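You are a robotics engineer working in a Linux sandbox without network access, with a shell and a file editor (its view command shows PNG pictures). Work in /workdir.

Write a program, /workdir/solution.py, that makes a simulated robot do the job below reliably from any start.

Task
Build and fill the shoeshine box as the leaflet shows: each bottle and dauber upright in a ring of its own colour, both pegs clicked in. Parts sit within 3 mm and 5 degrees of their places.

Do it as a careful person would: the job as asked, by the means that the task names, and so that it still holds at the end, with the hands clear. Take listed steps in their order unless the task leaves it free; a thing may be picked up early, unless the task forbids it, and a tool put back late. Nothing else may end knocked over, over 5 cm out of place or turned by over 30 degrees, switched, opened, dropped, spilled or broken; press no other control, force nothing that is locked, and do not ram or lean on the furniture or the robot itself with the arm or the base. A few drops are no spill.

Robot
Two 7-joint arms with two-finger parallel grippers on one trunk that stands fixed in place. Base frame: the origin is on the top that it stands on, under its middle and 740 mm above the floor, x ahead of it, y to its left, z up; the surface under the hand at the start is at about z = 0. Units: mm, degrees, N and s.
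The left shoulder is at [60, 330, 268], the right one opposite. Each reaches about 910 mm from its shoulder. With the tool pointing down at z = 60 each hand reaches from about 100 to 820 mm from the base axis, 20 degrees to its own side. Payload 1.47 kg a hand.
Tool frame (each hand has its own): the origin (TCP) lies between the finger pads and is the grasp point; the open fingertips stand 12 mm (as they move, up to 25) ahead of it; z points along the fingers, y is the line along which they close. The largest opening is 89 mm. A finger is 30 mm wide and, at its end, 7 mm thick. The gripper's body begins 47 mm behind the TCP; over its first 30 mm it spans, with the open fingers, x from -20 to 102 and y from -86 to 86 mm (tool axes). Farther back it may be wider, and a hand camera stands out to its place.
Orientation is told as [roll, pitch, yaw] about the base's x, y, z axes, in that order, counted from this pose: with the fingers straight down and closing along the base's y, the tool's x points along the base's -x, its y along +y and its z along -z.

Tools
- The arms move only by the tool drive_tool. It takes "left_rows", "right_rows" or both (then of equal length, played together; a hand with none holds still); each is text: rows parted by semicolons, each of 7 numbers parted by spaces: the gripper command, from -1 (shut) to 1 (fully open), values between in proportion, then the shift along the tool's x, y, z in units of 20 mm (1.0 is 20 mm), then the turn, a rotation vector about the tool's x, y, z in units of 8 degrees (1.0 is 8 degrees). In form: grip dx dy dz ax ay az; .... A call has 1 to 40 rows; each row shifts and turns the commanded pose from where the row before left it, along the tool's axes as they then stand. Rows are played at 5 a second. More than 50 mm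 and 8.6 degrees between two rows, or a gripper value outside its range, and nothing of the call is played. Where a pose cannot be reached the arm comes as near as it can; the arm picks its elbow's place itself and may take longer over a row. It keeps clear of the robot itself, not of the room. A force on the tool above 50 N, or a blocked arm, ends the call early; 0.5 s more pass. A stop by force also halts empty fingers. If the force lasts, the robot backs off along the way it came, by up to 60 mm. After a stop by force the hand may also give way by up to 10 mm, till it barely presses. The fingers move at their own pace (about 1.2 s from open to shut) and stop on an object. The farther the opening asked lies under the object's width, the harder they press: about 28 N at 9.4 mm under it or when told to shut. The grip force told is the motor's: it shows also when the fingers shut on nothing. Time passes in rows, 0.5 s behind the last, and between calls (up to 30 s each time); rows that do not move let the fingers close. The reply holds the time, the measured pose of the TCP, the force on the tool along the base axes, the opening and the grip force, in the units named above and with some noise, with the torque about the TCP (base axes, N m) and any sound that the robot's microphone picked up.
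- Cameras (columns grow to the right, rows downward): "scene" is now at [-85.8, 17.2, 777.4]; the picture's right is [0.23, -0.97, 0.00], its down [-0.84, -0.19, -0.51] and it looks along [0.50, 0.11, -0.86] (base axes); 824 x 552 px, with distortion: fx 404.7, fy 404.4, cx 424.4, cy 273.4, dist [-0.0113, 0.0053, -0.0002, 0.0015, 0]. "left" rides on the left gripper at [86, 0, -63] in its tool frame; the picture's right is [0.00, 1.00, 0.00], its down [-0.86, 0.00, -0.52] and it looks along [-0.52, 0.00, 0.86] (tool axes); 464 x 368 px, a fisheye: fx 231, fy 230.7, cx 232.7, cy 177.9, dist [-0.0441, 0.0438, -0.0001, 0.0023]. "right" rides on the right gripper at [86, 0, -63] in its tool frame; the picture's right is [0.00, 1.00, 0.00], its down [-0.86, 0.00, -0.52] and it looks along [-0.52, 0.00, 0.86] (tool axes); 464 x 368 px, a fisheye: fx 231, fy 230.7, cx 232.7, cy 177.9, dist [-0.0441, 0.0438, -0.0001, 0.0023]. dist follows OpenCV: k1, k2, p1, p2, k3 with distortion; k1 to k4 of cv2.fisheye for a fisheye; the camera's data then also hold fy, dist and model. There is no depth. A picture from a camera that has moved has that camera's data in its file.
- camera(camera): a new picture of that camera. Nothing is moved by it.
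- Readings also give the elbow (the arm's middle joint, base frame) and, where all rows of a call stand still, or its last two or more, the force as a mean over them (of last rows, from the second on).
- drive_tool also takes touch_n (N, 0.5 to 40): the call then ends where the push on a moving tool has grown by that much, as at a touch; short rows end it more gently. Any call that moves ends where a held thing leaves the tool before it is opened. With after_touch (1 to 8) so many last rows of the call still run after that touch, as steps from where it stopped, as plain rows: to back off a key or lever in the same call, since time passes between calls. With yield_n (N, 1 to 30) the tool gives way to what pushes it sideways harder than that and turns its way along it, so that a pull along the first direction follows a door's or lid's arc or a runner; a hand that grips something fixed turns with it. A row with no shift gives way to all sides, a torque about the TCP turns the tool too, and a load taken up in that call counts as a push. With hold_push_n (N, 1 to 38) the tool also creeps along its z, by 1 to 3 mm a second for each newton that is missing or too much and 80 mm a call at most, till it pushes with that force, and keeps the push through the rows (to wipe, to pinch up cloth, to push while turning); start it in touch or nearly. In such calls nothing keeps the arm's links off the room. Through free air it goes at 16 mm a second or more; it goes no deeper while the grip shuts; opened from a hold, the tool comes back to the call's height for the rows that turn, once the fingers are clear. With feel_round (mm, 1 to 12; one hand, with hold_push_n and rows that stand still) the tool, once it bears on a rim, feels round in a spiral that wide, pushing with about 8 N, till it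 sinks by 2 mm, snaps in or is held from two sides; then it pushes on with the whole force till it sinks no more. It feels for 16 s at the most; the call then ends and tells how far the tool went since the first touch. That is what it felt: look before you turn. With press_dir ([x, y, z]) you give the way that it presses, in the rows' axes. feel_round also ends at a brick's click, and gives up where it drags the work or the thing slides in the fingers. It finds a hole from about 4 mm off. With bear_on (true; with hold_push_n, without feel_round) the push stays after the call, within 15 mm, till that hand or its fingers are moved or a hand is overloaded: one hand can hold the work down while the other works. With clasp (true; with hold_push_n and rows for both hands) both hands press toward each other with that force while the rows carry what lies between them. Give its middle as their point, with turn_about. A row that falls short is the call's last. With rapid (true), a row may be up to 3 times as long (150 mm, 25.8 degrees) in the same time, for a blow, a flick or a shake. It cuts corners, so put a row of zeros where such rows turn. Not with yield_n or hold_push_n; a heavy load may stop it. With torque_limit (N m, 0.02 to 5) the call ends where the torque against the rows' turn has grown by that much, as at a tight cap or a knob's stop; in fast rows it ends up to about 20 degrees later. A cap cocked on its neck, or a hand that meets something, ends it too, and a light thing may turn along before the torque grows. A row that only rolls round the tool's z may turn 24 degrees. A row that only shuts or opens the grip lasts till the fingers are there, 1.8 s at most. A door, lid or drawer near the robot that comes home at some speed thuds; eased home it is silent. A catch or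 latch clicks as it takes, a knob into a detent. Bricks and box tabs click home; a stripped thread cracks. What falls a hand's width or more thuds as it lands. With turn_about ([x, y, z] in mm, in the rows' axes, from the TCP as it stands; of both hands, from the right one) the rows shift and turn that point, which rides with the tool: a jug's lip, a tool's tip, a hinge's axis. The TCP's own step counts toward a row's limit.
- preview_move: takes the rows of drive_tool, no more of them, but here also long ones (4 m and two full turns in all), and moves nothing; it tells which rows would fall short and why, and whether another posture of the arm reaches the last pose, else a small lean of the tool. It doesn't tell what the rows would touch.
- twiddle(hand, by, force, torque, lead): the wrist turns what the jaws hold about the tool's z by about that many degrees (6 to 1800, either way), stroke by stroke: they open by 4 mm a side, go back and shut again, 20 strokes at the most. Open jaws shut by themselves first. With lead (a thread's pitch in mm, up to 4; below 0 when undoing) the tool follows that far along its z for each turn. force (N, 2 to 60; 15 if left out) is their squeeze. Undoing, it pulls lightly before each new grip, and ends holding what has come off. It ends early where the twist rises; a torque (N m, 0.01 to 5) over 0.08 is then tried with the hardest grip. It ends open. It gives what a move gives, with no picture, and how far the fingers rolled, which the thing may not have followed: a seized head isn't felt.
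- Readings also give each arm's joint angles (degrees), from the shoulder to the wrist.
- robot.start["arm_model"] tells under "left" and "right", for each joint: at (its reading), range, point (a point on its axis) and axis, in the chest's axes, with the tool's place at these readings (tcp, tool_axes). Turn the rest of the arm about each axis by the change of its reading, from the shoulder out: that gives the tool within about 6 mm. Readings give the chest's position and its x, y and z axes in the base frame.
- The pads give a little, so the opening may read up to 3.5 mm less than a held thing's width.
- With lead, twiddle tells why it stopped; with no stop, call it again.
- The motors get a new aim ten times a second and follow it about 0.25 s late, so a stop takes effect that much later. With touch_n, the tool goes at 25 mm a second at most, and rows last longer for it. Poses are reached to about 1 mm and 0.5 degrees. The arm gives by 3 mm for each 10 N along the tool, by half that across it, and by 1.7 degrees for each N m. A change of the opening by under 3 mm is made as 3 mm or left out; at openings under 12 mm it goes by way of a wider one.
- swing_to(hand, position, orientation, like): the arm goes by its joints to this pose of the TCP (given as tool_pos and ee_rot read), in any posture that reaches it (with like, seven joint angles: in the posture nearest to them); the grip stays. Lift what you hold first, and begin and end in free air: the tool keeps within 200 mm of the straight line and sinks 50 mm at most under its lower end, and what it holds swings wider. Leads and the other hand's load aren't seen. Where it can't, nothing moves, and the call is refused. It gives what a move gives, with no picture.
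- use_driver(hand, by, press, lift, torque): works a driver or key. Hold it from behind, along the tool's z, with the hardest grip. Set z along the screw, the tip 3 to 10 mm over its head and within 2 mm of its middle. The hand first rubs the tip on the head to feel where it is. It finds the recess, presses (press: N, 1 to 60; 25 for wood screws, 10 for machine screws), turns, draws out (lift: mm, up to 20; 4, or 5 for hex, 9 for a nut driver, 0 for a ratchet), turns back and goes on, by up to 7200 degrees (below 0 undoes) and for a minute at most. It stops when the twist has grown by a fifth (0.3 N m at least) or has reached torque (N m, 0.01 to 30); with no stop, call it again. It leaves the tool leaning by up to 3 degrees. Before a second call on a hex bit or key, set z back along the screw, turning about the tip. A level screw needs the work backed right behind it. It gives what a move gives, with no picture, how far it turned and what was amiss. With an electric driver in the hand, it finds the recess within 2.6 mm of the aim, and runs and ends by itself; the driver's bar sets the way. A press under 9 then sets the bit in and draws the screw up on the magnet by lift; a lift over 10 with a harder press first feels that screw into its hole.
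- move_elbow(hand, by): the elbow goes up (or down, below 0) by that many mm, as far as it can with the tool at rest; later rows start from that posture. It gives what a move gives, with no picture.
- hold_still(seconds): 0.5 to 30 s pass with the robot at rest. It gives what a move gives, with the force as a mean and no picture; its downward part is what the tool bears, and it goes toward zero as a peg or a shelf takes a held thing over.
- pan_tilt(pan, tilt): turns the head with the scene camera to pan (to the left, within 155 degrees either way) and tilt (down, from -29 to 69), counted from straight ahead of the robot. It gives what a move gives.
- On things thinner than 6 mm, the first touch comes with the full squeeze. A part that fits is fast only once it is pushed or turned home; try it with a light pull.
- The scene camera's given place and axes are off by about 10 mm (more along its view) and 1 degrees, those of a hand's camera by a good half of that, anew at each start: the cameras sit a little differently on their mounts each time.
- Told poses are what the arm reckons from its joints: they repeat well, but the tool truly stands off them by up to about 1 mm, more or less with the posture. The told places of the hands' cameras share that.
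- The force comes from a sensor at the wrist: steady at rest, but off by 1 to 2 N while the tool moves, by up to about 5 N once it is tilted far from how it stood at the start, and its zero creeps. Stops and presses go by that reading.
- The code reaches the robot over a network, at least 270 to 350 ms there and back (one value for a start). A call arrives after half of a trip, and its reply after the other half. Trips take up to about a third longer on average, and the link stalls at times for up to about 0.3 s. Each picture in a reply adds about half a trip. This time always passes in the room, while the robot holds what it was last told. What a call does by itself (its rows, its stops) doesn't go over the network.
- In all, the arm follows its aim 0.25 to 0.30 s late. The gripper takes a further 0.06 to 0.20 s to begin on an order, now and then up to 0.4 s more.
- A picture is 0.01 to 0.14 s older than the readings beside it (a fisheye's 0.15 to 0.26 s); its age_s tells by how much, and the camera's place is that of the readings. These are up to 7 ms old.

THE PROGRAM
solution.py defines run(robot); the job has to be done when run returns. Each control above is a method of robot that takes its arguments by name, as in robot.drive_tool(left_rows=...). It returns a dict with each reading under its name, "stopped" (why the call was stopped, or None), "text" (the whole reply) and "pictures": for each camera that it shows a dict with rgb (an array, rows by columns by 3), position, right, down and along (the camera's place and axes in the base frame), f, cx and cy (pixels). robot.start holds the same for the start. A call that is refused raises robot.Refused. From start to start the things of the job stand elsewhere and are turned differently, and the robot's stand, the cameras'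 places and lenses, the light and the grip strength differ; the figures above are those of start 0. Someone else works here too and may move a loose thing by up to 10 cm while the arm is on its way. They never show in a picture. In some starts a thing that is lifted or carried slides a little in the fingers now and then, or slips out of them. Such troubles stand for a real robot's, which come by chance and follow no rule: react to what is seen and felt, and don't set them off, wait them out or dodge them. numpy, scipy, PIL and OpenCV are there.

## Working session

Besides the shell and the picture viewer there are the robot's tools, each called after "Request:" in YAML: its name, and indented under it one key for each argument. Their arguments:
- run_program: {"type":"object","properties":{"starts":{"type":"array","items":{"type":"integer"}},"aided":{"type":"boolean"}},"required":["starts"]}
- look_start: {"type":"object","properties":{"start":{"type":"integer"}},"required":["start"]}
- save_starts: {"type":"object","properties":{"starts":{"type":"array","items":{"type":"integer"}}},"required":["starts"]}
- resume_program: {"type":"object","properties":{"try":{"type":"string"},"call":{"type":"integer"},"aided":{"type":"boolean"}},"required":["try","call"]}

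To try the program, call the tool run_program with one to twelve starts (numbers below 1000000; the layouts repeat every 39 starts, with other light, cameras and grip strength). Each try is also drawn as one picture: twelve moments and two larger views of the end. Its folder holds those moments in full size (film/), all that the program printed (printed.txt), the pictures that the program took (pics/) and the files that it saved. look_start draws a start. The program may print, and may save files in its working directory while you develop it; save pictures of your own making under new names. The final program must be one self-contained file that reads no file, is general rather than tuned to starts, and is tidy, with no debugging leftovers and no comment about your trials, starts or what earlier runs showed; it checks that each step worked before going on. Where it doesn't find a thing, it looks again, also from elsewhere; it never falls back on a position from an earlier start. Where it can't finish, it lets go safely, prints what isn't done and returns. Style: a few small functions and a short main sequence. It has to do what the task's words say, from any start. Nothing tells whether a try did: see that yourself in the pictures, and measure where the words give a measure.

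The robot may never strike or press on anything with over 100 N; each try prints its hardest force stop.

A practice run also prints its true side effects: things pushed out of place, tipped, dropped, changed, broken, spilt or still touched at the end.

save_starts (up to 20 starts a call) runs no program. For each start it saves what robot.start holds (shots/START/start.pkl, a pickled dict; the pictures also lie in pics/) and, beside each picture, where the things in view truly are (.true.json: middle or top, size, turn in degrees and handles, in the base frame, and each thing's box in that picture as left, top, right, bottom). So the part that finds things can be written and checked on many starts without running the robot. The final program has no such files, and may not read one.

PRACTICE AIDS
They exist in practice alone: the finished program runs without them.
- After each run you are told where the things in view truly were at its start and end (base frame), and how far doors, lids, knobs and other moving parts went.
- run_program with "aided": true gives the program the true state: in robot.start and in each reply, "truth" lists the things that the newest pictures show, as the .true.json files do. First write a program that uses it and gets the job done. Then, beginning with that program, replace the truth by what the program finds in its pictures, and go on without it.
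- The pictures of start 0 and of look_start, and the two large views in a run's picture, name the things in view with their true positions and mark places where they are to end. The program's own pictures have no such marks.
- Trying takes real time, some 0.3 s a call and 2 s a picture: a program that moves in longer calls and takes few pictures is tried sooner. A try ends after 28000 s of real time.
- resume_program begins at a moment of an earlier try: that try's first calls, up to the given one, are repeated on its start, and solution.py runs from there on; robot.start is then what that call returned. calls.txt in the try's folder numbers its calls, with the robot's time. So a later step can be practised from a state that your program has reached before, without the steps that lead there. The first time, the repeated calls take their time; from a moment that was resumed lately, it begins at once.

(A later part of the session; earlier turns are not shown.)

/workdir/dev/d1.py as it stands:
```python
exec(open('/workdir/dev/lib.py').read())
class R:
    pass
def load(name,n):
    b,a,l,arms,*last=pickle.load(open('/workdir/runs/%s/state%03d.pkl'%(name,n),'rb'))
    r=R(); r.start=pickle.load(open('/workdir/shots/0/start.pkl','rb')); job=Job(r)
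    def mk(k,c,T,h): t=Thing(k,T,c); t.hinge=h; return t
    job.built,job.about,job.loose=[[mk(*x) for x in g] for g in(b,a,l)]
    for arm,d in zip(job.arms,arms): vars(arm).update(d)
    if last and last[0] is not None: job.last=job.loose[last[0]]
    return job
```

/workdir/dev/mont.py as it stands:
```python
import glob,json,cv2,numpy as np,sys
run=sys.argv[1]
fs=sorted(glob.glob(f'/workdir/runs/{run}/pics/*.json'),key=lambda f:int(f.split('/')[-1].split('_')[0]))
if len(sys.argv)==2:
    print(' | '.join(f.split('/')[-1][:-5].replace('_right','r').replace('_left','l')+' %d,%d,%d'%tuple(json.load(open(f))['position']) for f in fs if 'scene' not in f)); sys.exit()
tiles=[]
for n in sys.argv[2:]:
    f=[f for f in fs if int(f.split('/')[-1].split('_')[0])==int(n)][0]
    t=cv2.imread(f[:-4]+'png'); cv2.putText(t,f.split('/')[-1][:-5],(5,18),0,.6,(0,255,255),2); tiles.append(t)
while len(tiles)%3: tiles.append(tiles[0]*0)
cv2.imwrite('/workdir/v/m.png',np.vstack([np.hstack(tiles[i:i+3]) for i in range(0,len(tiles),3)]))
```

Request:
run_program:
  starts: [359,360,361,362,363,364,365,366,367,368,369,370]
  aided: false

```text
start 359: the program ran to its end; ended at 1113 s after 578 calls; force stops 0; side effects: none; picture: runs/051_start359/film.png
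truly, at the start (base frame, mm): shoeshine frame middle [235.0, -67.0, 75.0], turned 176.0 degrees; side board middle [240.0, -340.0, 31.0], turned -90.0 degrees; side board middle [290.0, -340.0, 31.0], turned -90.0 degrees; cream bottle middle [299.0, 314.0, 44.0], turned 132.0 degrees; cream dauber middle [504.0, 103.0, 43.0], turned 11.0 degrees; cream bottle middle [564.0, 287.0, 44.0], turned 103.0 degrees; cream dauber middle [334.0, 95.0, 43.0], turned 156.0 degrees; cream bottle middle [136.0, 228.0, 44.0], turned 160.0 degrees; cream dauber middle [99.0, 119.0, 43.0], turned 98.0 degrees; cream bottle middle [211.0, 96.0, 44.0], turned -93.0 degrees; cream dauber middle [416.0, 455.0, 43.0], turned 165.0 degrees; hole plate middle [435.0, 280.0, 16.0], turned -90.0 degrees; top bar middle [346.0, -370.0, 19.0], turned -87.0 degrees; footrest middle [440.0, -304.0, 14.0], turned -87.0 degrees; lock peg middle [543.0, -475.0, 21.0], turned 53.0 degrees; lock peg middle [470.0, -500.0, 21.0], turned -132.0 degrees
truly, at the end (base frame, mm): shoeshine frame middle [236.0, -67.0, 75.0], turned 176.0 degrees; side board middle [240.0, 0.0, 38.0], turned 176.0 degrees; side board middle [231.0, -135.0, 38.0], turned -4.0 degrees; cream bottle middle [322.0, -101.0, 57.0], turned -51.0 degrees; cream dauber middle [324.0, -38.0, 56.0], turned -142.0 degrees; cream bottle middle [263.0, -97.0, 57.0], turned 61.0 degrees; cream dauber middle [268.0, -33.0, 56.0], turned -84.0 degrees; cream bottle middle [206.0, -92.0, 57.0], turned -69.0 degrees; cream dauber middle [209.0, -29.0, 56.0], turned 94.0 degrees; cream bottle middle [147.0, -89.0, 57.0], turned -172.0 degrees; cream dauber middle [151.0, -26.0, 56.0], turned 162.0 degrees; hole plate middle [236.0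, -67.0, 54.0], turned 176.0 degrees; top bar middle [237.0, -67.0, 146.0], turned -4.0 degrees; footrest middle [237.0, -66.0, 164.0], turned 176.0 degrees; lock peg middle [370.0, -76.0, 143.0], turned 111.0 degrees; lock peg middle [103.0, -59.0, 143.0], turned -98.0 degrees
bottle: stopped in row 5 (left hand): the held thing left the tool; the commanded pose is now the measured one
peg: it is not seen where it was
the box is built and filled

start 360: the program ran to its end; ended at 966 s after 498 calls; force stops 0; side effects: none; picture: runs/051_start360/film.png
truly, at the start (base frame, mm): shoeshine frame middle [420.0, -85.0, 75.0], turned 70.0 degrees; side board middle [240.0, -390.0, 31.0], turned -90.0 degrees; side board middle [290.0, -390.0, 31.0], turned -90.0 degrees; cream bottle middle [268.0, 378.0, 44.0], turned 101.0 degrees; cream dauber middle [184.0, 149.0, 43.0], turned -38.0 degrees; cream bottle middle [240.0, 469.0, 44.0], turned -59.0 degrees; cream dauber middle [347.0, 226.0, 43.0], turned -123.0 degrees; cream bottle middle [411.0, 135.0, 44.0], turned -177.0 degrees; cream dauber middle [134.0, 169.0, 43.0], turned -122.0 degrees; cream bottle middle [200.0, 48.0, 44.0], turned 50.0 degrees; cream dauber middle [291.0, 258.0, 43.0], turned 68.0 degrees; hole plate middle [582.0, 235.0, 16.0], turned -1.0 degrees; top bar middle [540.0, -606.0, 19.0], turned -14.0 degrees; footrest middle [499.0, -421.0, 14.0], turned -8.0 degrees; lock peg middle [580.0, -343.0, 21.0], turned -165.0 degrees; lock peg middle [466.0, -313.0, 21.0], turned 165.0 degrees
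truly, at the end (base frame, mm): shoeshine frame middle [422.0, -84.0, 75.0], turned 70.0 degrees; side board middle [486.0, -107.0, 38.0], turned -110.0 degrees; side board middle [358.0, -62.0, 38.0], turned 70.0 degrees; cream bottle middle [477.0, -12.0, 57.0], turned -8.0 degrees; cream dauber middle [418.0, 11.0, 56.0], turned -103.0 degrees; cream bottle middle [458.0, -67.0, 57.0], turned -123.0 degrees; cream dauber middle [399.0, -45.0, 56.0], turned -143.0 degrees; cream bottle middle [436.0, -121.0, 57.0], turned 148.0 degrees; cream dauber middle [378.0, -100.0, 56.0], turned 173.0 degrees; cream bottle middle [418.0, -175.0, 57.0], turned 45.0 degrees; cream dauber middle [360.0, -155.0, 56.0], turned 153.0 degrees; hole plate middle [422.0, -84.0, 54.0], turned -110.0 degrees; top bar middle [422.0, -84.0, 146.0], turned 70.0 degrees; footrest middle [421.0, -83.0, 164.0], turned -109.0 degrees; lock peg middle [377.0, -211.0, 143.0], turned -140.0 degrees; lock peg middle [467.0, 42.0, 143.0], turned -154.0 degrees
plate: the fingers missed it
the box is built and filled

start 361: the program ran to its end; ended at 991 s after 524 calls; force stops 1, the hardest at 50 N; side effects: none; picture: runs/051_start361/film.png
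truly, at the start (base frame, mm): shoeshine frame middle [357.0, 36.0, 75.0], turned 173.0 degrees; side board middle [240.0, -240.0, 31.0], turned -90.0 degrees; side board middle [290.0, -240.0, 31.0], turned -90.0 degrees; cream bottle middle [99.0, 204.0, 44.0], turned 27.0 degrees; cream dauber middle [161.0, 462.0, 43.0], turned 8.0 degrees; cream bottle middle [323.0, 266.0, 44.0], turned 113.0 degrees; cream dauber middle [246.0, 456.0, 43.0], turned -53.0 degrees; cream bottle middle [476.0, 276.0, 44.0], turned 13.0 degrees; cream dauber middle [165.0, 238.0, 43.0], turned 102.0 degrees; cream bottle middle [414.0, 423.0, 44.0], turned -134.0 degrees; cream dauber middle [260.0, 249.0, 43.0], turned -96.0 degrees; hole plate middle [529.0, 485.0, 16.0], turned -89.0 degrees; top bar middle [380.0, -249.0, 19.0], turned -100.0 degrees; footrest middle [588.0, -241.0, 14.0], turned 153.0 degrees; lock peg middle [129.0, -94.0, 21.0], turned 141.0 degrees; lock peg middle [598.0, -372.0, 21.0], turned 24.0 degrees
truly, at the end (base frame, mm): shoeshine frame middle [357.0, 36.0, 75.0], turned 173.0 degrees; side board middle [365.0, 103.0, 38.0], turned -7.0 degrees; side board middle [348.0, -31.0, 38.0], turned 173.0 degrees; cream bottle middle [440.0, 0.0, 57.0], turned -70.0 degrees; cream dauber middle [447.0, 60.0, 56.0], turned -164.0 degrees; cream bottle middle [381.0, 6.0, 57.0], turned 76.0 degrees; cream dauber middle [389.0, 68.0, 56.0], turned 165.0 degrees; cream bottle middle [323.0, 13.0, 57.0], turned 20.0 degrees; cream dauber middle [332.0, 75.0, 56.0], turned -130.0 degrees; cream bottle middle [266.0, 20.0, 57.0], turned -156.0 degrees; cream dauber middle [274.0, 82.0, 56.0], turned -73.0 degrees; hole plate middle [356.0, 37.0,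 54.0], turned 173.0 degrees; top bar middle [356.0, 35.0, 146.0], turned 173.0 degrees; footrest middle [356.0, 36.0, 164.0], turned 173.0 degrees; lock peg middle [224.0, 53.0, 143.0], turned 134.0 degrees; lock peg middle [490.0, 19.0, 143.0], turned 62.0 degrees
rest: the hand does not get down to it
the box is built and filled

start 362: the program ran to its end; ended at 1142 s after 567 calls; force stops 0; side effects: none; picture: runs/051_start362/film.png
truly, at the start (base frame, mm): shoeshine frame middle [326.0, 29.0, 75.0], turned -3.0 degrees; side board middle [190.0, -290.0, 31.0], turned -90.0 degrees; side board middle [240.0, -290.0, 31.0], turned -90.0 degrees; cream bottle middle [242.0, 547.0, 44.0], turned -119.0 degrees; cream bottle middle [314.0, 178.0, 44.0], turned 22.0 degrees; cream dauber middle [400.0, 440.0, 43.0], turned 155.0 degrees; cream bottle middle [249.0, 356.0, 44.0], turned 92.0 degrees; cream dauber middle [102.0, 119.0, 43.0], turned 6.0 degrees; cream bottle middle [67.0, 215.0, 44.0], turned -95.0 degrees; cream dauber middle [148.0, 445.0, 43.0], turned -134.0 degrees; hole plate middle [498.0, 336.0, 16.0], turned -179.0 degrees; top bar middle [314.0, -246.0, 19.0], turned -95.0 degrees; footrest middle [496.0, -265.0, 14.0], turned -166.0 degrees; lock peg middle [394.0, -477.0, 21.0], turned 74.0 degrees; lock peg middle [540.0, -412.0, 21.0], turned 95.0 degrees; leaflet middle [609.0, 30.0, 133.0], turned -90.0 degrees
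truly, at the end (base frame, mm): shoeshine frame middle [325.0, 28.0, 75.0], turned -3.0 degrees; side board middle [329.0, 96.0, 38.0], turned -3.0 degrees; side board middle [322.0, -40.0, 38.0], turned -3.0 degrees; cream bottle middle [410.0, -4.0, 57.0], turned 24.0 degrees; cream dauber middle [414.0, 57.0, 56.0], turned 158.0 degrees; cream bottle middle [352.0, -2.0, 57.0], turned 3.0 degrees; cream dauber middle [356.0, 62.0, 56.0], turned 31.0 degrees; cream bottle middle [294.0, 3.0, 57.0], turned -17.0 degrees; cream dauber middle [297.0, 65.0, 56.0], turned 4.0 degrees; cream bottle middle [236.0, 6.0, 57.0], turned -24.0 degrees; cream dauber middle [240.0, 68.0, 56.0], turned 148.0 degrees; hole plate middle [325.0, 28.0, 54.0], turned 177.0 degrees; top bar middle [325.0, 28.0, 146.0], turned 177.0 degrees; footrest middle [325.0, 30.0, 164.0], turned 177.0 degrees; lock peg middle [459.0, 20.0, 143.0], turned 145.0 degrees; lock peg middle [192.0, 35.0, 143.0], turned 180.0 degrees
board: stopped in row 4 (right hand): the held thing left the tool; the commanded pose is now the measured one
bar: the fingers missed it
the box is built and filled

start 363: the program ran to its end; ended at 1165 s after 578 calls; force stops 0; side effects: none; picture: runs/051_start363/film.png
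truly, at the start (base frame, mm): shoeshine frame middle [365.0, 28.0, 75.0], turned 99.0 degrees; side board middle [190.0, -340.0, 31.0], turned -90.0 degrees; side board middle [240.0, -340.0, 31.0], turned -90.0 degrees; cream bottle middle [217.0, 350.0, 44.0], turned -113.0 degrees; cream dauber middle [163.0, 19.0, 43.0], turned -105.0 degrees; cream bottle middle [165.0, 343.0, 44.0], turned 70.0 degrees; cream dauber middle [256.0, 253.0, 43.0], turned 36.0 degrees; cream bottle middle [197.0, 443.0, 44.0], turned -40.0 degrees; cream dauber middle [69.0, 167.0, 43.0], turned 113.0 degrees; cream bottle middle [80.0, 76.0, 44.0], turned 9.0 degrees; cream dauber middle [318.0, 446.0, 43.0], turned 95.0 degrees; hole plate middle [458.0, 316.0, 16.0], turned -157.0 degrees; top bar middle [300.0, -418.0, 19.0], turned -93.0 degrees; footrest middle [476.0, -295.0, 14.0], turned 180.0 degrees; lock peg middle [427.0, -381.0, 21.0], turned 83.0 degrees; lock peg middle [627.0, -339.0, 21.0], turned 114.0 degrees
truly, at the end (base frame, mm): shoeshine frame middle [365.0, 29.0, 75.0], turned 99.0 degrees; side board middle [432.0, 41.0, 38.0], turned -81.0 degrees; side board middle [298.0, 18.0, 38.0], turned -81.0 degrees; cream bottle middle [377.0, 119.0, 57.0], turned 107.0 degrees; cream dauber middle [318.0, 110.0, 56.0], turned -126.0 degrees; cream bottle middle [387.0, 62.0, 57.0], turned 79.0 degrees; cream dauber middle [325.0, 53.0, 56.0], turned 1.0 degrees; cream bottle middle [397.0, 4.0, 57.0], turned -133.0 degrees; cream dauber middle [336.0, -5.0, 56.0], turned -178.0 degrees; cream bottle middle [405.0, -53.0, 57.0], turned -177.0 degrees; cream dauber middle [346.0, -62.0, 56.0], turned 15.0 degrees; hole plate middle [366.0, 29.0, 54.0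], turned -81.0 degrees; top bar middle [365.0, 29.0, 146.0], turned 99.0 degrees; footrest middle [364.0, 28.0, 164.0], turned -81.0 degrees; lock peg middle [387.0, -103.0, 143.0], turned 139.0 degrees; lock peg middle [343.0, 161.0, 143.0], turned 179.0 degrees
board: stopped in row 4 (right hand): the held thing left the tool; the commanded pose is now the measured one
plate: stopped in row 5 (left hand): the held thing left the tool; the commanded pose is now the measured one
the box is built and filled

start 364: the program ran to its end; ended at 1476 s after 733 calls; force stops 0; side effects: none; picture: runs/051_start364/film.png
truly, at the start (base frame, mm): shoeshine frame middle [258.0, -15.0, 75.0], turned 67.0 degrees; side board middle [240.0, -340.0, 31.0], turned -90.0 degrees; side board middle [290.0, -340.0, 31.0], turned -90.0 degrees; cream bottle middle [433.0, 58.0, 44.0], turned 111.0 degrees; cream bottle middle [280.0, 224.0, 44.0], turned -84.0 degrees; cream dauber middle [200.0, 256.0, 43.0], turned 130.0 degrees; cream bottle middle [450.0, 382.0, 44.0], turned 49.0 degrees; cream dauber middle [233.0, 478.0, 43.0], turned 78.0 degrees; cream bottle middle [63.0, 219.0, 44.0], turned 68.0 degrees; cream dauber middle [321.0, 409.0, 43.0], turned -21.0 degrees; hole plate middle [461.0, 278.0, 16.0], turned -178.0 degrees; top bar middle [352.0, -404.0, 19.0], turned 88.0 degrees; footrest middle [465.0, -252.0, 14.0], turned -84.0 degrees; lock peg middle [121.0, -228.0, 21.0], turned 154.0 degrees; lock peg middle [551.0, -311.0, 21.0], turned -74.0 degrees; leaflet middle [637.0, -21.0, 133.0], turned -90.0 degrees
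truly, at the end (base frame, mm): shoeshine frame middle [255.0, -14.0, 75.0], turned 66.0 degrees; side board middle [317.0, -41.0, 38.0], turned -114.0 degrees; side board middle [193.0, 14.0, 38.0], turned 66.0 degrees; cream bottle middle [315.0, 55.0, 57.0], turned 27.0 degrees; cream dauber middle [257.0, 81.0, 56.0], turned 178.0 degrees; cream bottle middle [292.0, 2.0, 57.0], turned -78.0 degrees; cream dauber middle [233.0, 28.0, 56.0], turned 2.0 degrees; cream bottle middle [269.0, -51.0, 57.0], turned -34.0 degrees; cream dauber middle [211.0, -26.0, 56.0], turned -107.0 degrees; cream bottle middle [245.0, -106.0, 57.0], turned -151.0 degrees; cream dauber middle [187.0, -78.0, 56.0], turned 30.0 degrees; hole plate middle [255.0, -14.0, 54.0], turned -114.0 degrees; top bar middle [254.0, -14.0, 146.0], turned -114.0 degrees; footrest middle [253.0, -14.0, 164.0], turned -113.0 degrees; lock peg middle [308.0, 109.0, 143.0], turned 65.0 degrees; lock peg middle [202.0, -137.0, 143.0], turned -24.0 degrees
dauber: stopped (left hand): the held thing left the tool; the commanded pose is now the measured one
rest: stopped (right hand): the held thing left the tool; the commanded pose is now the measured one
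rest: it has slipped out
rest: stopped in row 5 (right hand): the held thing left the tool; the commanded pose is now the measured one
rest: it has slipped out
rest: stopped in row 5 (right hand): the held thing left the tool; the commanded pose is now the measured one
rest: it has slipped out
the box is built and filled

start 365: the program ran to its end; ended at 2327 s after 1045 calls; force stops 0; side effects: none; picture: runs/051_start365/film.png
truly, at the start (base frame, mm): shoeshine frame middle [290.0, 115.0, 75.0], turned -88.0 degrees; side board middle [190.0, -190.0, 31.0], turned -90.0 degrees; side board middle [240.0, -190.0, 31.0], turned -90.0 degrees; cream bottle middle [251.0, 432.0, 44.0], turned -79.0 degrees; cream dauber middle [106.0, 215.0, 43.0], turned -128.0 degrees; cream bottle middle [132.0, 38.0, 44.0], turned -121.0 degrees; cream dauber middle [253.0, 532.0, 43.0], turned 64.0 degrees; cream bottle middle [19.0, 555.0, 44.0], turned 5.0 degrees; cream dauber middle [201.0, 517.0, 43.0], turned -77.0 degrees; cream bottle middle [425.0, 34.0, 44.0], turned 172.0 degrees; cream dauber middle [124.0, 477.0, 43.0], turned 150.0 degrees; hole plate middle [390.0, 436.0, 16.0], turned -94.0 degrees; top bar middle [319.0, -196.0, 19.0], turned -91.0 degrees; footrest middle [469.0, -175.0, 14.0], turned -17.0 degrees; lock peg middle [269.0, -170.0, 21.0], turned -79.0 degrees; lock peg middle [417.0, -444.0, 21.0], turned -73.0 degrees
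truly, at the end (base frame, mm): shoeshine frame middle [291.0, 113.0, 75.0], turned -88.0 degrees; side board middle [223.0, 111.0, 38.0], turned 92.0 degrees; side board middle [359.0, 116.0, 38.0], turned -88.0 degrees; cream bottle middle [315.0, 201.0, 57.0], turned 150.0 degrees; cream dauber middle [106.0, 218.0, 43.0], turned -129.0 degrees; cream bottle middle [92.0, 189.0, 18.0], turned -95.0 degrees; cream dauber middle [253.0, 532.0, 43.0], turned 64.0 degrees; cream bottle middle [319.0, 85.0, 57.0], turned -143.0 degrees; cream dauber middle [201.0, 517.0, 43.0], turned -77.0 degrees; cream bottle middle [320.0, 26.0, 57.0], turned -52.0 degrees; cream dauber middle [124.0, 477.0, 43.0], turned 150.0 degrees; hole plate middle [291.0, 113.0, 54.0], turned -89.0 degrees; top bar middle [319.0, -196.0, 19.0], turned -91.0 degrees; footrest middle [469.0, -175.0, 14.0], turned -17.0 degrees; lock peg middle [269.0, -170.0, 21.0], turned -79.0 degrees; lock peg middle [417.0, -444.0, 21.0], turned -73.0 degrees
bottle: stopped in row 2 (left hand): the held thing left the tool; the commanded pose is now the measured one
bottle: stopped in row 5 (left hand): the held thing left the tool; the commanded pose is now the measured one
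bottle: no hand reaches it
bottle: no hand reaches it
bottle: no hand reaches it
bottle: no hand reaches it
bottle: no hand reaches it
bottle: no hand reaches it
bottle: no hand reaches it
bottle: no hand reaches it
bottle: no hand reaches it
bottle: no hand reaches it
bottle: no hand reaches it
stopping: not every bottle is in
not done: rest, bar, brown bottle, black dauber, brown dauber, red dauber, blue dauber, peg, peg

start 366: the program ran to its end; ended at 841 s after 439 calls; force stops 0; side effects: none; picture: runs/051_start366/film.png
truly, at the start (base frame, mm): shoeshine frame middle [328.0, -215.0, 75.0], turned -89.0 degrees; side board middle [240.0, -540.0, 31.0], turned -90.0 degrees; side board middle [290.0, -540.0, 31.0], turned -90.0 degrees; cream bottle middle [290.0, 142.0, 44.0], turned 17.0 degrees; cream dauber middle [488.0, -99.0, 43.0], turned 14.0 degrees; cream bottle middle [80.0, 86.0, 44.0], turned 53.0 degrees; cream dauber middle [63.0, 184.0, 43.0], turned -79.0 degrees; cream bottle middle [412.0, 221.0, 44.0], turned -6.0 degrees; cream dauber middle [166.0, -226.0, 43.0], turned 33.0 degrees; cream bottle middle [264.0, 21.0, 44.0], turned 130.0 degrees; cream dauber middle [164.0, -128.0, 43.0], turned -60.0 degrees; hole plate middle [485.0, 121.0, 16.0], turned 176.0 degrees; top bar middle [352.0, -561.0, 19.0], turned -90.0 degrees; footrest middle [638.0, -590.0, 14.0], turned -52.0 degrees; lock peg middle [485.0, -543.0, 21.0], turned 79.0 degrees; lock peg middle [491.0, -609.0, 21.0], turned -91.0 degrees
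truly, at the end (base frame, mm): shoeshine frame middle [329.0, -215.0, 75.0], turned -88.0 degrees; side board middle [261.0, -217.0, 38.0], turned 92.0 degrees; side board middle [396.0, -214.0, 38.0], turned 92.0 degrees; cream bottle middle [353.0, -128.0, 57.0], turned -26.0 degrees; cream dauber middle [291.0, -130.0, 56.0], turned -105.0 degrees; cream bottle middle [354.0, -186.0, 57.0], turned 39.0 degrees; cream dauber middle [293.0, -189.0, 56.0], turned 42.0 degrees; cream bottle middle [356.0, -244.0, 57.0], turned 41.0 degrees; cream dauber middle [294.0, -246.0, 56.0], turned 19.0 degrees; cream bottle middle [359.0, -303.0, 57.0], turned 162.0 degrees; cream dauber middle [296.0, -305.0, 56.0], turned -13.0 degrees; hole plate middle [329.0, -216.0, 54.0], turned -88.0 degrees; top bar middle [329.0, -215.0, 146.0], turned 92.0 degrees; footrest middle [328.0, -215.0, 164.0], turned -88.0 degrees; lock peg middle [325.0, -81.0, 143.0], turned 155.0 degrees; lock peg middle [333.0, -349.0, 143.0], turned 2.0 degrees
the box is built and filled

start 367: the program ran to its end; ended at 856 s after 443 calls; force stops 0; side effects: none; picture: runs/051_start367/film.png
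truly, at the start (base frame, mm): shoeshine frame middle [229.0, 73.0, 75.0], turned -95.0 degrees; side board middle [240.0, -290.0, 31.0], turned -90.0 degrees; side board middle [290.0, -290.0, 31.0], turned -90.0 degrees; cream bottle middle [245.0, 561.0, 44.0], turned 162.0 degrees; cream dauber middle [108.0, 409.0, 43.0], turned 65.0 degrees; cream bottle middle [365.0, 86.0, 44.0], turned -87.0 degrees; cream dauber middle [231.0, 315.0, 43.0], turned -173.0 degrees; cream bottle middle [247.0, 431.0, 44.0], turned 71.0 degrees; cream dauber middle [497.0, 20.0, 43.0], turned 137.0 degrees; cream bottle middle [169.0, 291.0, 44.0], turned -9.0 degrees; cream dauber middle [457.0, 142.0, 43.0], turned 118.0 degrees; hole plate middle [430.0, 339.0, 16.0], turned -77.0 degrees; top bar middle [367.0, -322.0, 19.0], turned -97.0 degrees; footrest middle [465.0, -152.0, 14.0], turned 88.0 degrees; lock peg middle [593.0, -250.0, 21.0], turned -114.0 degrees; lock peg middle [512.0, -302.0, 21.0], turned -144.0 degrees
truly, at the end (base frame, mm): shoeshine frame middle [229.0, 74.0, 75.0], turned -94.0 degrees; side board middle [297.0, 68.0, 38.0], turned 86.0 degrees; side board middle [162.0, 80.0, 38.0], turned -94.0 degrees; cream bottle middle [262.0, 158.0, 57.0], turned 23.0 degrees; cream dauber middle [201.0, 162.0, 56.0], turned -164.0 degrees; cream bottle middle [258.0, 100.0, 57.0], turned -47.0 degrees; cream dauber middle [196.0, 106.0, 56.0], turned -57.0 degrees; cream bottle middle [253.0, 42.0, 57.0], turned -8.0 degrees; cream dauber middle [191.0, 47.0, 56.0], turned 177.0 degrees; cream bottle middle [248.0, -15.0, 57.0], turned 45.0 degrees; cream dauber middle [187.0, -12.0, 56.0], turned 158.0 degrees; hole plate middle [229.0, 73.0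, 54.0], turned -94.0 degrees; top bar middle [230.0, 74.0, 146.0], turned -94.0 degrees; footrest middle [228.0, 74.0, 164.0], turned -94.0 degrees; lock peg middle [240.0, 208.0, 143.0], turned -88.0 degrees; lock peg middle [219.0, -60.0, 143.0], turned -89.0 degrees
the box is built and filled

start 368: the program ran to its end; ended at 1174 s after 592 calls; force stops 0; side effects: none; picture: runs/051_start368/film.png
truly, at the start (base frame, mm): shoeshine frame middle [265.0, -174.0, 75.0], turned 123.0 degrees; side board middle [240.0, -540.0, 31.0], turned -90.0 degrees; side board middle [290.0, -540.0, 31.0], turned -90.0 degrees; cream bottle middle [98.0, 195.0, 44.0], turned 121.0 degrees; cream dauber middle [255.0, 110.0, 43.0], turned 4.0 degrees; cream bottle middle [494.0, -209.0, 44.0], turned -33.0 degrees; cream dauber middle [310.0, 127.0, 43.0], turned -66.0 degrees; cream bottle middle [380.0, 120.0, 44.0], turned 153.0 degrees; cream dauber middle [458.0, -141.0, 43.0], turned 34.0 degrees; cream bottle middle [279.0, 241.0, 44.0], turned 0.0 degrees; cream dauber middle [197.0, 60.0, 43.0], turned 5.0 degrees; hole plate middle [548.0, 75.0, 16.0], turned 1.0 degrees; top bar middle [335.0, -576.0, 19.0], turned 88.0 degrees; footrest middle [458.0, -495.0, 14.0], turned -90.0 degrees; lock peg middle [187.0, -563.0, 21.0], turned 101.0 degrees; lock peg middle [457.0, -269.0, 21.0], turned 12.0 degrees
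truly, at the end (base frame, mm): shoeshine frame middle [263.0, -175.0, 75.0], turned 123.0 degrees; side board middle [320.0, -138.0, 38.0], turned 123.0 degrees; side board middle [207.0, -213.0, 38.0], turned 123.0 degrees; cream bottle middle [288.0, -263.0, 57.0], turned -101.0 degrees; cream dauber middle [340.0, -229.0, 56.0], turned 52.0 degrees; cream bottle middle [257.0, -213.0, 57.0], turned -13.0 degrees; cream dauber middle [310.0, -180.0, 56.0], turned 177.0 degrees; cream bottle middle [225.0, -164.0, 57.0], turned 126.0 degrees; cream dauber middle [276.0, -132.0, 56.0], turned 55.0 degrees; cream bottle middle [193.0, -117.0, 57.0], turned -173.0 degrees; cream dauber middle [244.0, -83.0, 56.0], turned 8.0 degrees; hole plate middle [263.0, -175.0, 54.0], turned 123.0 degrees; top bar middle [263.0, -175.0, 146.0], turned -57.0 degrees; footrest middle [263.0, -174.0, 164.0], turned 123.0 degrees; lock peg middle [190.0, -63.0, 143.0], turned -106.0 degrees; lock peg middle [336.0, -288.0, 143.0], turned -9.0 degrees
bottle: stopped in row 1 (right hand): the held thing left the tool; the commanded pose is now the measured one
bottle: stopped (left hand): the held thing left the tool; the commanded pose is now the measured one
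the box is built and filled

start 369: the program ran to its end; ended at 971 s after 497 calls; force stops 0; side effects: none; picture: runs/051_start369/film.png
truly, at the start (base frame, mm): shoeshine frame middle [325.0, 180.0, 75.0], turned -90.0 degrees; side board middle [240.0, -140.0, 31.0], turned -90.0 degrees; side board middle [290.0, -140.0, 31.0], turned -90.0 degrees; cream bottle middle [67.0, 539.0, 44.0], turned -148.0 degrees; cream dauber middle [203.0, 310.0, 43.0], turned -116.0 degrees; cream bottle middle [147.0, 130.0, 44.0], turned -162.0 degrees; cream dauber middle [308.0, 430.0, 43.0], turned 123.0 degrees; cream bottle middle [234.0, 689.0, 44.0], turned -108.0 degrees; cream dauber middle [425.0, 693.0, 43.0], turned -58.0 degrees; cream bottle middle [228.0, 364.0, 44.0], turned 11.0 degrees; cream dauber middle [245.0, 414.0, 43.0], turned -94.0 degrees; hole plate middle [414.0, 485.0, 16.0], turned -96.0 degrees; top bar middle [363.0, -159.0, 19.0], turned -91.0 degrees; footrest middle [451.0, -124.0, 14.0], turned -94.0 degrees; lock peg middle [570.0, -88.0, 21.0], turned 69.0 degrees; lock peg middle [471.0, -349.0, 21.0], turned 180.0 degrees
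truly, at the end (base frame, mm): shoeshine frame middle [325.0, 180.0, 75.0], turned -90.0 degrees; side board middle [257.0, 180.0, 38.0], turned -90.0 degrees; cream bottle middle [352.0, 265.0, 57.0], turned 47.0 degrees; cream dauber middle [288.0, 267.0, 56.0], turned -146.0 degrees; cream bottle middle [351.0, 208.0, 57.0], turned -100.0 degrees; cream dauber middle [289.0, 208.0, 56.0], turned 93.0 degrees; cream bottle middle [351.0, 149.0, 57.0], turned 146.0 degrees; cream dauber middle [290.0, 150.0, 56.0], turned 93.0 degrees; cream bottle middle [352.0, 93.0, 57.0], turned 42.0 degrees; cream dauber middle [289.0, 93.0, 56.0], turned -33.0 degrees; hole plate middle [324.0, 179.0, 54.0], turned -90.0 degrees; top bar middle [325.0, 179.0, 146.0], turned -90.0 degrees; footrest middle [324.0, 179.0, 164.0], turned -90.0 degrees; lock peg middle [325.0, 314.0, 143.0], turned 115.0 degrees; lock peg middle [325.0, 46.0, 143.0], turned -120.0 degrees; tray middle [330.0, -960.0, 14.0], turned -90.0 degrees
rest: the fingers missed it
the box is built and filled

start 370: the program ran to its end; ended at 1298 s after 667 calls; force stops 0; side effects: none; picture: runs/051_start370/film.png
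truly, at the start (base frame, mm): shoeshine frame middle [353.0, -261.0, 75.0], turned -13.0 degrees; side board middle [240.0, -540.0, 31.0], turned -90.0 degrees; side board middle [290.0, -540.0, 31.0], turned -90.0 degrees; cream bottle middle [200.0, 294.0, 44.0], turned 32.0 degrees; cream dauber middle [234.0, -59.0, 43.0], turned -159.0 degrees; cream bottle middle [206.0, 214.0, 44.0], turned -151.0 degrees; cream dauber middle [61.0, -63.0, 43.0], turned -163.0 degrees; cream bottle middle [166.0, 106.0, 44.0], turned -174.0 degrees; cream dauber middle [106.0, -135.0, 43.0], turned 48.0 degrees; cream bottle middle [321.0, 174.0, 44.0], turned 68.0 degrees; cream dauber middle [437.0, 253.0, 43.0], turned -62.0 degrees; hole plate middle [410.0, 28.0, 16.0], turned -26.0 degrees; top bar middle [353.0, -601.0, 19.0], turned -91.0 degrees; footrest middle [449.0, -528.0, 14.0], turned -86.0 degrees; lock peg middle [571.0, -633.0, 21.0], turned -127.0 degrees; lock peg middle [624.0, -519.0, 21.0], turned -27.0 degrees
truly, at the end (base frame, mm): shoeshine frame middle [353.0, -262.0, 75.0], turned -13.0 degrees; side board middle [337.0, -328.0, 38.0], turned -13.0 degrees; side board middle [369.0, -196.0, 38.0], turned -14.0 degrees; cream bottle middle [275.0, -216.0, 57.0], turned 109.0 degrees; cream dauber middle [259.0, -276.0, 56.0], turned 128.0 degrees; cream bottle middle [331.0, -228.0, 57.0], turned -164.0 degrees; cream dauber middle [316.0, -290.0, 56.0], turned 114.0 degrees; cream bottle middle [387.0, -242.0, 57.0], turned 82.0 degrees; cream dauber middle [369.0, -302.0, 57.0], turned -4.0 degrees; cream bottle middle [443.0, -256.0, 57.0], turned 160.0 degrees; cream dauber middle [428.0, -315.0, 56.0], turned 126.0 degrees; hole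 plate middle [352.0, -262.0, 54.0], turned -13.0 degrees; top bar middle [353.0, -262.0, 146.0], turned -14.0 degrees; footrest middle [353.0, -263.0, 164.0], turned -13.0 degrees; lock peg middle [483.0, -293.0, 143.0], turned -96.0 degrees; lock peg middle [223.0, -230.0, 143.0], turned 19.0 degrees
dauber: it is not seen where it was
dauber: it does not go in
the box is built and filled
```

```bash
cd /workdir && python3 dev/mont.py 051_start365 | tr '|' '\n' | tail -18 | tr '\n' '|'; echo; head -30 dev/lib.py | cut -c1-220; echo ...; head -40 dev/p4.py | cut -c1-220; ls runs/048_start349/state* | tail -3
```

```text
 1022l 114,225,239 | 1030l 146,86,211 | 1038l 48,191,239 | 1047l 381,602,463 | 1050l 530,298,487 | 1053l 472,-13,456 | 1056l 199,-45,456 | 1060l 331,202,456 | 1063l 156,693,436 | 1067r 380,-603,463 | 1070r 528,-301,489 | 1073r 472,11,457 | 1076r 198,43,457 | 1079r 329,-204,457 | 1082r 155,-694,437 | 1090l 114,226,239 | 1098l 147,86,210 | 1106l 49,192,238|
import pickle,glob,time,sys,os
for _f in sorted(glob.glob('/workdir/src/*.py')): exec(compile(open(_f).read(),_f,'exec'))
np.set_printoptions(precision=2,suppress=True,linewidth=170)
def save(name,rgb): cv2.imwrite('/workdir/v/'+name+'.png',np.ascontiguousarray(rgb[...,::-1]))
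def grid(ims,n):
    h=max(i.shape[0] for i in ims); w=max(i.shape[1] for i in ims)
    ims=[np.pad(i if i.ndim==3 else np.dstack([i]*3),((0,h-i.shape[0]+2),(0,w-i.shape[1]+2),(0,0))) for i in ims]
    while len(ims)%n: ims.append(np.zeros_like(ims[0]))
    return np.vstack([np.hstack(ims[k:k+n]) for k in range(0,len(ims),n)])
KIND={'shoeshine frame':'frame','side board':'board','cream bottle':'bottle','cream dauber':'dauber','hole plate':'plate','top bar':'bar','footrest':'rest','lock peg':'peg'}
def from_truth(ts):
    return [Thing(KIND[t['name']],pose(*t['centre'][:2],t['foot_top_z'][0],t['yaw'])) for t in ts if t['name'] in KIND]
def layout(i):
    sys.path.insert(0,'/workdir'); import truth; return from_truth(truth.things(i%39))
def overlay(p,things,others=(),s=2,mask=True):
    im=cv2.resize((255*(p.rgb/255.)**.8).astype(np.uint8),None,fx=s,fy=s,interpolation=cv2.INTER_CUBIC)
    if mask:
        c,_=cv2.findContours(cv2.resize(p.open,None,fx=s,fy=s,interpolation=0),cv2.RETR_LIST,cv2.CHAIN_APPROX_NONE); cv2.drawContours(im,c,-1,(255,255,0),1)
    for t in things:
        X,g,gap,st=p.match(t,{*things,*others},2)
        for u,a,b in zip(p.project(X),gap,st):
            cv2.circle(im,tuple(((u+.5)*s-.5).round().astype(int)),1,(0,255,0) if b>.2 and abs(a)<1 else (255,0,255),-1)
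    return im[::-1,::-1]
def layout(i):
    import json; ts=[]
    for c in('scene','left','right'):
        for t in json.load(open(f'/workdir/shots/{i%39}/pics/000_{c}.true.json'))['things']:
            if not any(o['centre']==t['centre'] for o in ts): ts.append(t)
    T=from_truth(ts)
    for k in('bottle','dauber'):
...
exec(open('/workdir/dev/p2.py').read().split("if __name__=='__main__':\n    kind")[0])
from scipy.optimize import linprog
ZS=np.arange(0,152,1.)
def heights(P,things):
    h=np.zeros(len(P))
    for o in things:
        if norm(P-o.pose[:2,3],axis=1).min()>o.shape.radius: continue
        Q=np.concatenate([np.repeat(P[:,None],len(ZS),1),np.broadcast_to(ZS[None,:,None],(len(P),len(ZS),1))],2)
        ins=(o.shape.depth(placed(inv(o.pose),Q))<=0).all(-1).any(-1)
        h=np.maximum(h,(ins*(ZS+.5)).max(1))
    return h
def settle(x,y,yaw,things):
    U=np.array(list(product(np.linspace(-125,125,26),np.linspace(-25,25,21)))); b=0
    for k in range(5):
        V=U*[1,np.cos(np.arctan(b))]; h=heights(placed(pose(x,y,0,yaw),np.c_[V,0*V[:,0]])[:,:2],things)
        z,a,b1=linprog([1,0,0],A_ub=-np.c_[np.ones(len(V)),V],b_ub=-h,bounds=[(None,None)]*3).x; b=b1 if k==0 else (b+b1)/2
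    R=pose(x,y,z,yaw)@pose(pitch=-np.degrees(np.arctan(a)))@pose(roll=np.degrees(np.arctan(b)))
    T=R@FALLEN['board']; T=pose(z=max(0,-placed(T,SHAPES['board'].lines[:,:3])[:,2].min()))@T
    if T[2,2]<0: T=T@pose(z=50,roll=180)
    return T,h.max(),np.degrees(np.arctan(a)),np.degrees(np.arctan(b))
def one(seed):
    rng=np.random.default_rng(seed); i=seed%39; job=fake_job(i); t0=time.time(); job.about+=LEAF(i); kind='board'
    def nxt(): return max((plan(job.arms,t,list(top_grips(kind)),job.goals(t),job.known()) for t in job.loose if t.kind==kind),key=lambda p:p.worth).thing
    t=nxt(); second=rng.random()<.5
    if second: job.advance([t]); t=[t for t in job.loose if t.kind==kind][0]
    p0=t.pose[:2,3]
    while 1:
        far=rng.random()<.25
        x,y=p0+rng.normal(0,[70,90] if far else [35,25]); yaw=90+rng.normal(0,40 if far else 7)
        T,top,a,b=settle(x,y,yaw,job.known(t)); pts=placed(T,t.shape.lines[:,:3])
        if top<60 and abs(b)<65 and distance.cdist(pts[:,:2],[[60,330],[60,-330],[0,0]]).min()>63 and not (top>50 and placed(T,[0,0,25])[2]>45): break
    t.pose=T; job.s=''
    if seed>=1000:
        exec(open('/workdir/dev/d1.py').read().split('\n',1)[1],globals()); n,k=[('041_start266',152),('041_start270',153),('041_start274',153),('033_start66',0)][seed-1000]; J=load(n,k); job.built,job.about,job.loose=J.
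    def drag(thing):
        arm,route=plan_drag(job.arms,thing,job.known(thing)); check(not arm and 'no hand')
        P=[route[0]@screw(between(route[0],route[-1])*k) for k in np.linspace(0,1,12)]; end=P[0]
        for Q in P:
            if arm.span(Q)<132: break
            end=Q
runs/048_start349/state636.pkl
runs/048_start349/state649.pkl
runs/048_start349/state663.pkl
```

View /workdir/runs/051_start365/film.png

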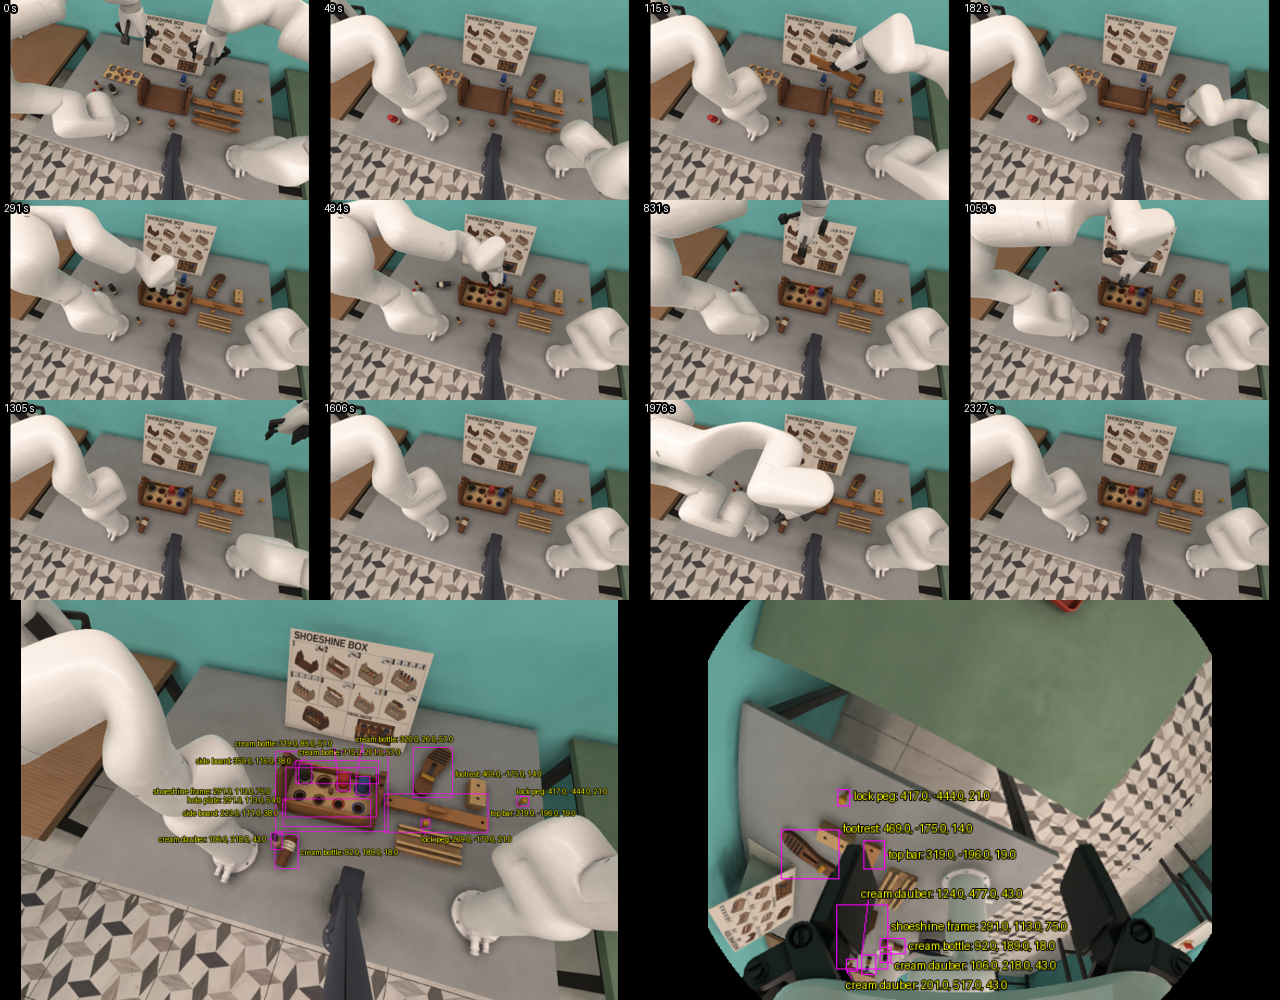

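```bash
cd /workdir && grep -n "def fake_job" -A22 dev/p2.py | cut -c1-240; grep -n "LEAF" dev/p2.py dev/lib.py | head -3 | cut -c1-300; python3 dev/mont.py 051_start365 1090 1098 1106
```

```text
dev/p2.py:5:    job.about+=LEAF(i)
dev/p2.py:30:def LEAF(i):
```

View /workdir/v/m.png

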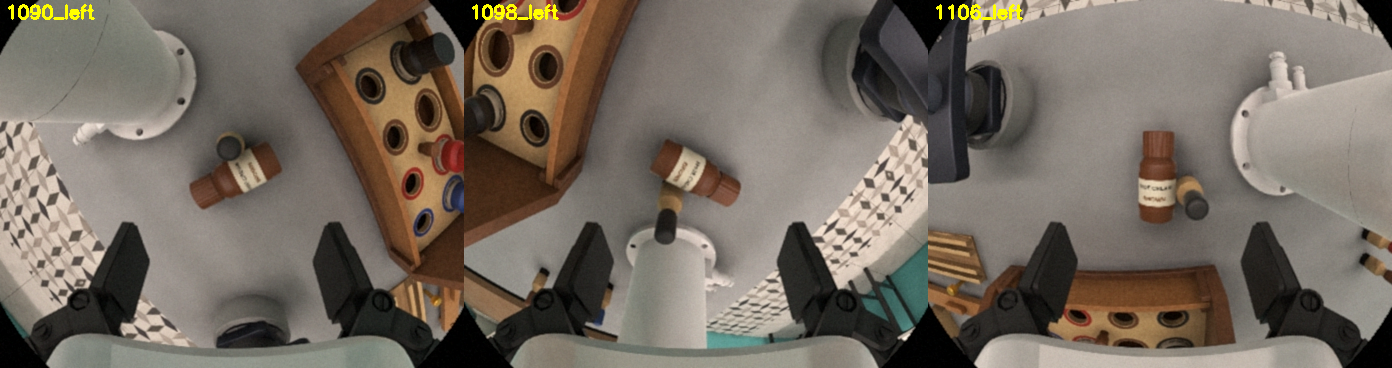

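```bash
cd /workdir && cp -r src dev/src_v10 && sed -n 1,36p dev/p2.py | cut -c1-260; grep -n "def fake_job" -A24 dev/p1.py dev/lib.py | cut -c1-260; nproc
```

```text
exec(open('/workdir/dev/p1.py').read().split("if __name__")[0])
from multiprocessing import Pool
def one(a):
    seed,kind=a; rng=np.random.default_rng(seed); i=seed%39; job=fake_job(i); t0=time.time()
    job.about+=LEAF(i)
    order=('board','plate','bottle','dauber','bar','peg')
    for k in order[:order.index(kind)]:
        for t in [t for t in job.loose if t.kind==k]:
            base,s=job.seats(t); job.done(t,base.pose@s[0])
    todo=[t for t in job.loose if t.kind==kind]; rng.shuffle(todo); n=rng.integers(len(todo))
    for t in todo[:n]: base,s=job.seats(t); job.done(t,base.pose@s[0])
    t=todo[n]; p0=t.pose[:2,3]
    while 1:
        r,a=min(abs(rng.normal(0,110)),250),rng.uniform(0,7); T=pose(*p0+r*np.array([np.cos(a),np.sin(a)]),yaw=rng.uniform(0,360))@FALLEN[kind]
        pts=placed(T,t.shape.lines[:,:3]); m=placed(T,[0,0,t.shape.height/2])
        if m[0]<-20 or abs(m[1])>700 or distance.cdist(pts[:,:2],[[60,330],[60,-330],[0,0]]).min()<63: continue
        if not any(o.shape.contains(placed(inv(o.pose),pts*[1,1,0]+[0,0,z])).any() for o in job.known(t) for z in (1,10)): break
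    t.pose=T
    def drag(thing):
        arm,route=plan_drag(job.arms,thing,job.known(thing)); check(not arm and 'no hand')
        thing.pose=route[-1]@inv(route[0])@thing.pose; arm.barred.append(route[0]); job.s+=' DRAG'
    job.drag=drag; res='LOOP'
    for k in range(7):
        todo=[t for t in job.loose if t.kind==kind]
        if not todo: res='ok'; break
        try: job.advance(todo)
        except Failed as e: res='FAIL'; break
    F=job.part('frame').pose
    return res,kind,seed,m[:2].round(),round(yaw_of(T@pose(pitch=-90))),'box%.0f'%norm(np.maximum(abs(placed(inv(F),m)[:2])-[142,80],0)),'col%.0f'%distance.cdist([m[:2]],[[60,330],[60,-330]]).min(),'mast%.0f'%norm(m[:2]),job.s.count('RELAY'),job.s.count('DRAG'
def LEAF(i):
    for f in glob.glob('/workdir/runs/0[34]*_start*'):
        if int(f.split('start')[1])%39==i and glob.glob(f+'/state*'):
            return [Thing(k,T) for k,c,T,h in pickle.load(open(sorted(glob.glob(f+'/state*'))[0],'rb'))[1] if k in('leaflet','block') and T is not None for k in ([k,'overhang'] if k=='leaflet' else [k])]
    return []
if __name__=='__main__':
    kind=sys.argv[1]; seeds=range(int(sys.argv[2])) if len(sys.argv)==3 else map(int,sys.argv[2:]); R=[]
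dev/p1.py:3:def fake_job(i):
dev/p1.py-4-    r=Fake(); r.start=pickle.load(open(f'/workdir/shots/{i}/start.pkl','rb')); job=Job(r); T=layout(i)
dev/p1.py-5-    job.built=[t for t in T if t.kind=='frame']; job.loose=[t for t in T if t.kind!='frame']; job.about=[Thing('rack',t.pose) for t in T if t.kind=='board']
dev/p1.py-6-    for t in job.loose:
dev/p1.py-7-        if t.kind=='peg': t.pose=pose(*t.pose[:2,3])
dev/p1.py-8-    job.s=''; job.park=lambda but=None:None; job.press=lambda *a:None
dev/p1.py-9-    def take(arm,thing,grip):
dev/p1.py-10-        T=thing.pose@grip.tool; arm.held,arm.pinch=inv(grip.tool),grip.width; job.e=arm.ease(T,round(grip.width+grip.spare),job.known(thing)); job.g=grip; job.T=T
dev/p1.py-11-    def note(arm,thing,w,e,tag):
dev/p1.py-12-        lean=np.degrees(np.arcsin(-job.T[2,0])); own=norm(placed(job.T,[[0,25,-40],[0,-25,-40]])[:,:2]-arm.shoulder[:2],axis=1).min()
dev/p1.py-13-        if tag or min(e,job.e)<6 or abs(lean)>20 or own<135: job.s+=' %s%s%s:%.0f,%.0f'%(tag,thing.kind[:3],arm.name[0].upper(),job.e,e)+('/l%.0f'%lean if abs(lean)>1 else '')+('/o%.0f'%abs(job.g.tool[0,3]) if thing.kind=='board' and abs(job.g.too
dev/p1.py-14-    def put(arm,thing):
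dev/p1.py-15-        e,G,turn=easiest(arm,thing.kind,job.goals(thing),arm.grip(),NARROW,job.known(thing)); note(arm,thing,0,e,''); job.done(thing,G@turn)
dev/p1.py-16-    def set_down(arm,thing):
dev/p1.py-17-        for spots in job.standing_spots,job.lying_spots,job.any_spots:
dev/p1.py-18-            e,G,turn=easiest(arm,thing.kind,spots(thing),arm.grip(),NARROW,job.known(thing))
dev/p1.py-19-            if e>0: break
dev/p1.py-20-        note(arm,thing,0,e,'RELAY-'); thing.pose=G@turn
dev/p1.py-21-    job.take,job.put,job.set_down=take,put,set_down
dev/p1.py-22-    return job
dev/p1.py-23-if __name__=='__main__':
dev/p1.py-24-  for i in map(int,sys.argv[1:]) if sys.argv[1:] else range(39):
dev/p1.py-25-    job=fake_job(i); t0=time.time()
dev/p1.py-26-    for k in('board','plate','bottle','dauber','bar','peg','rest'):
dev/p1.py-27-        for n in range(10):
2
```

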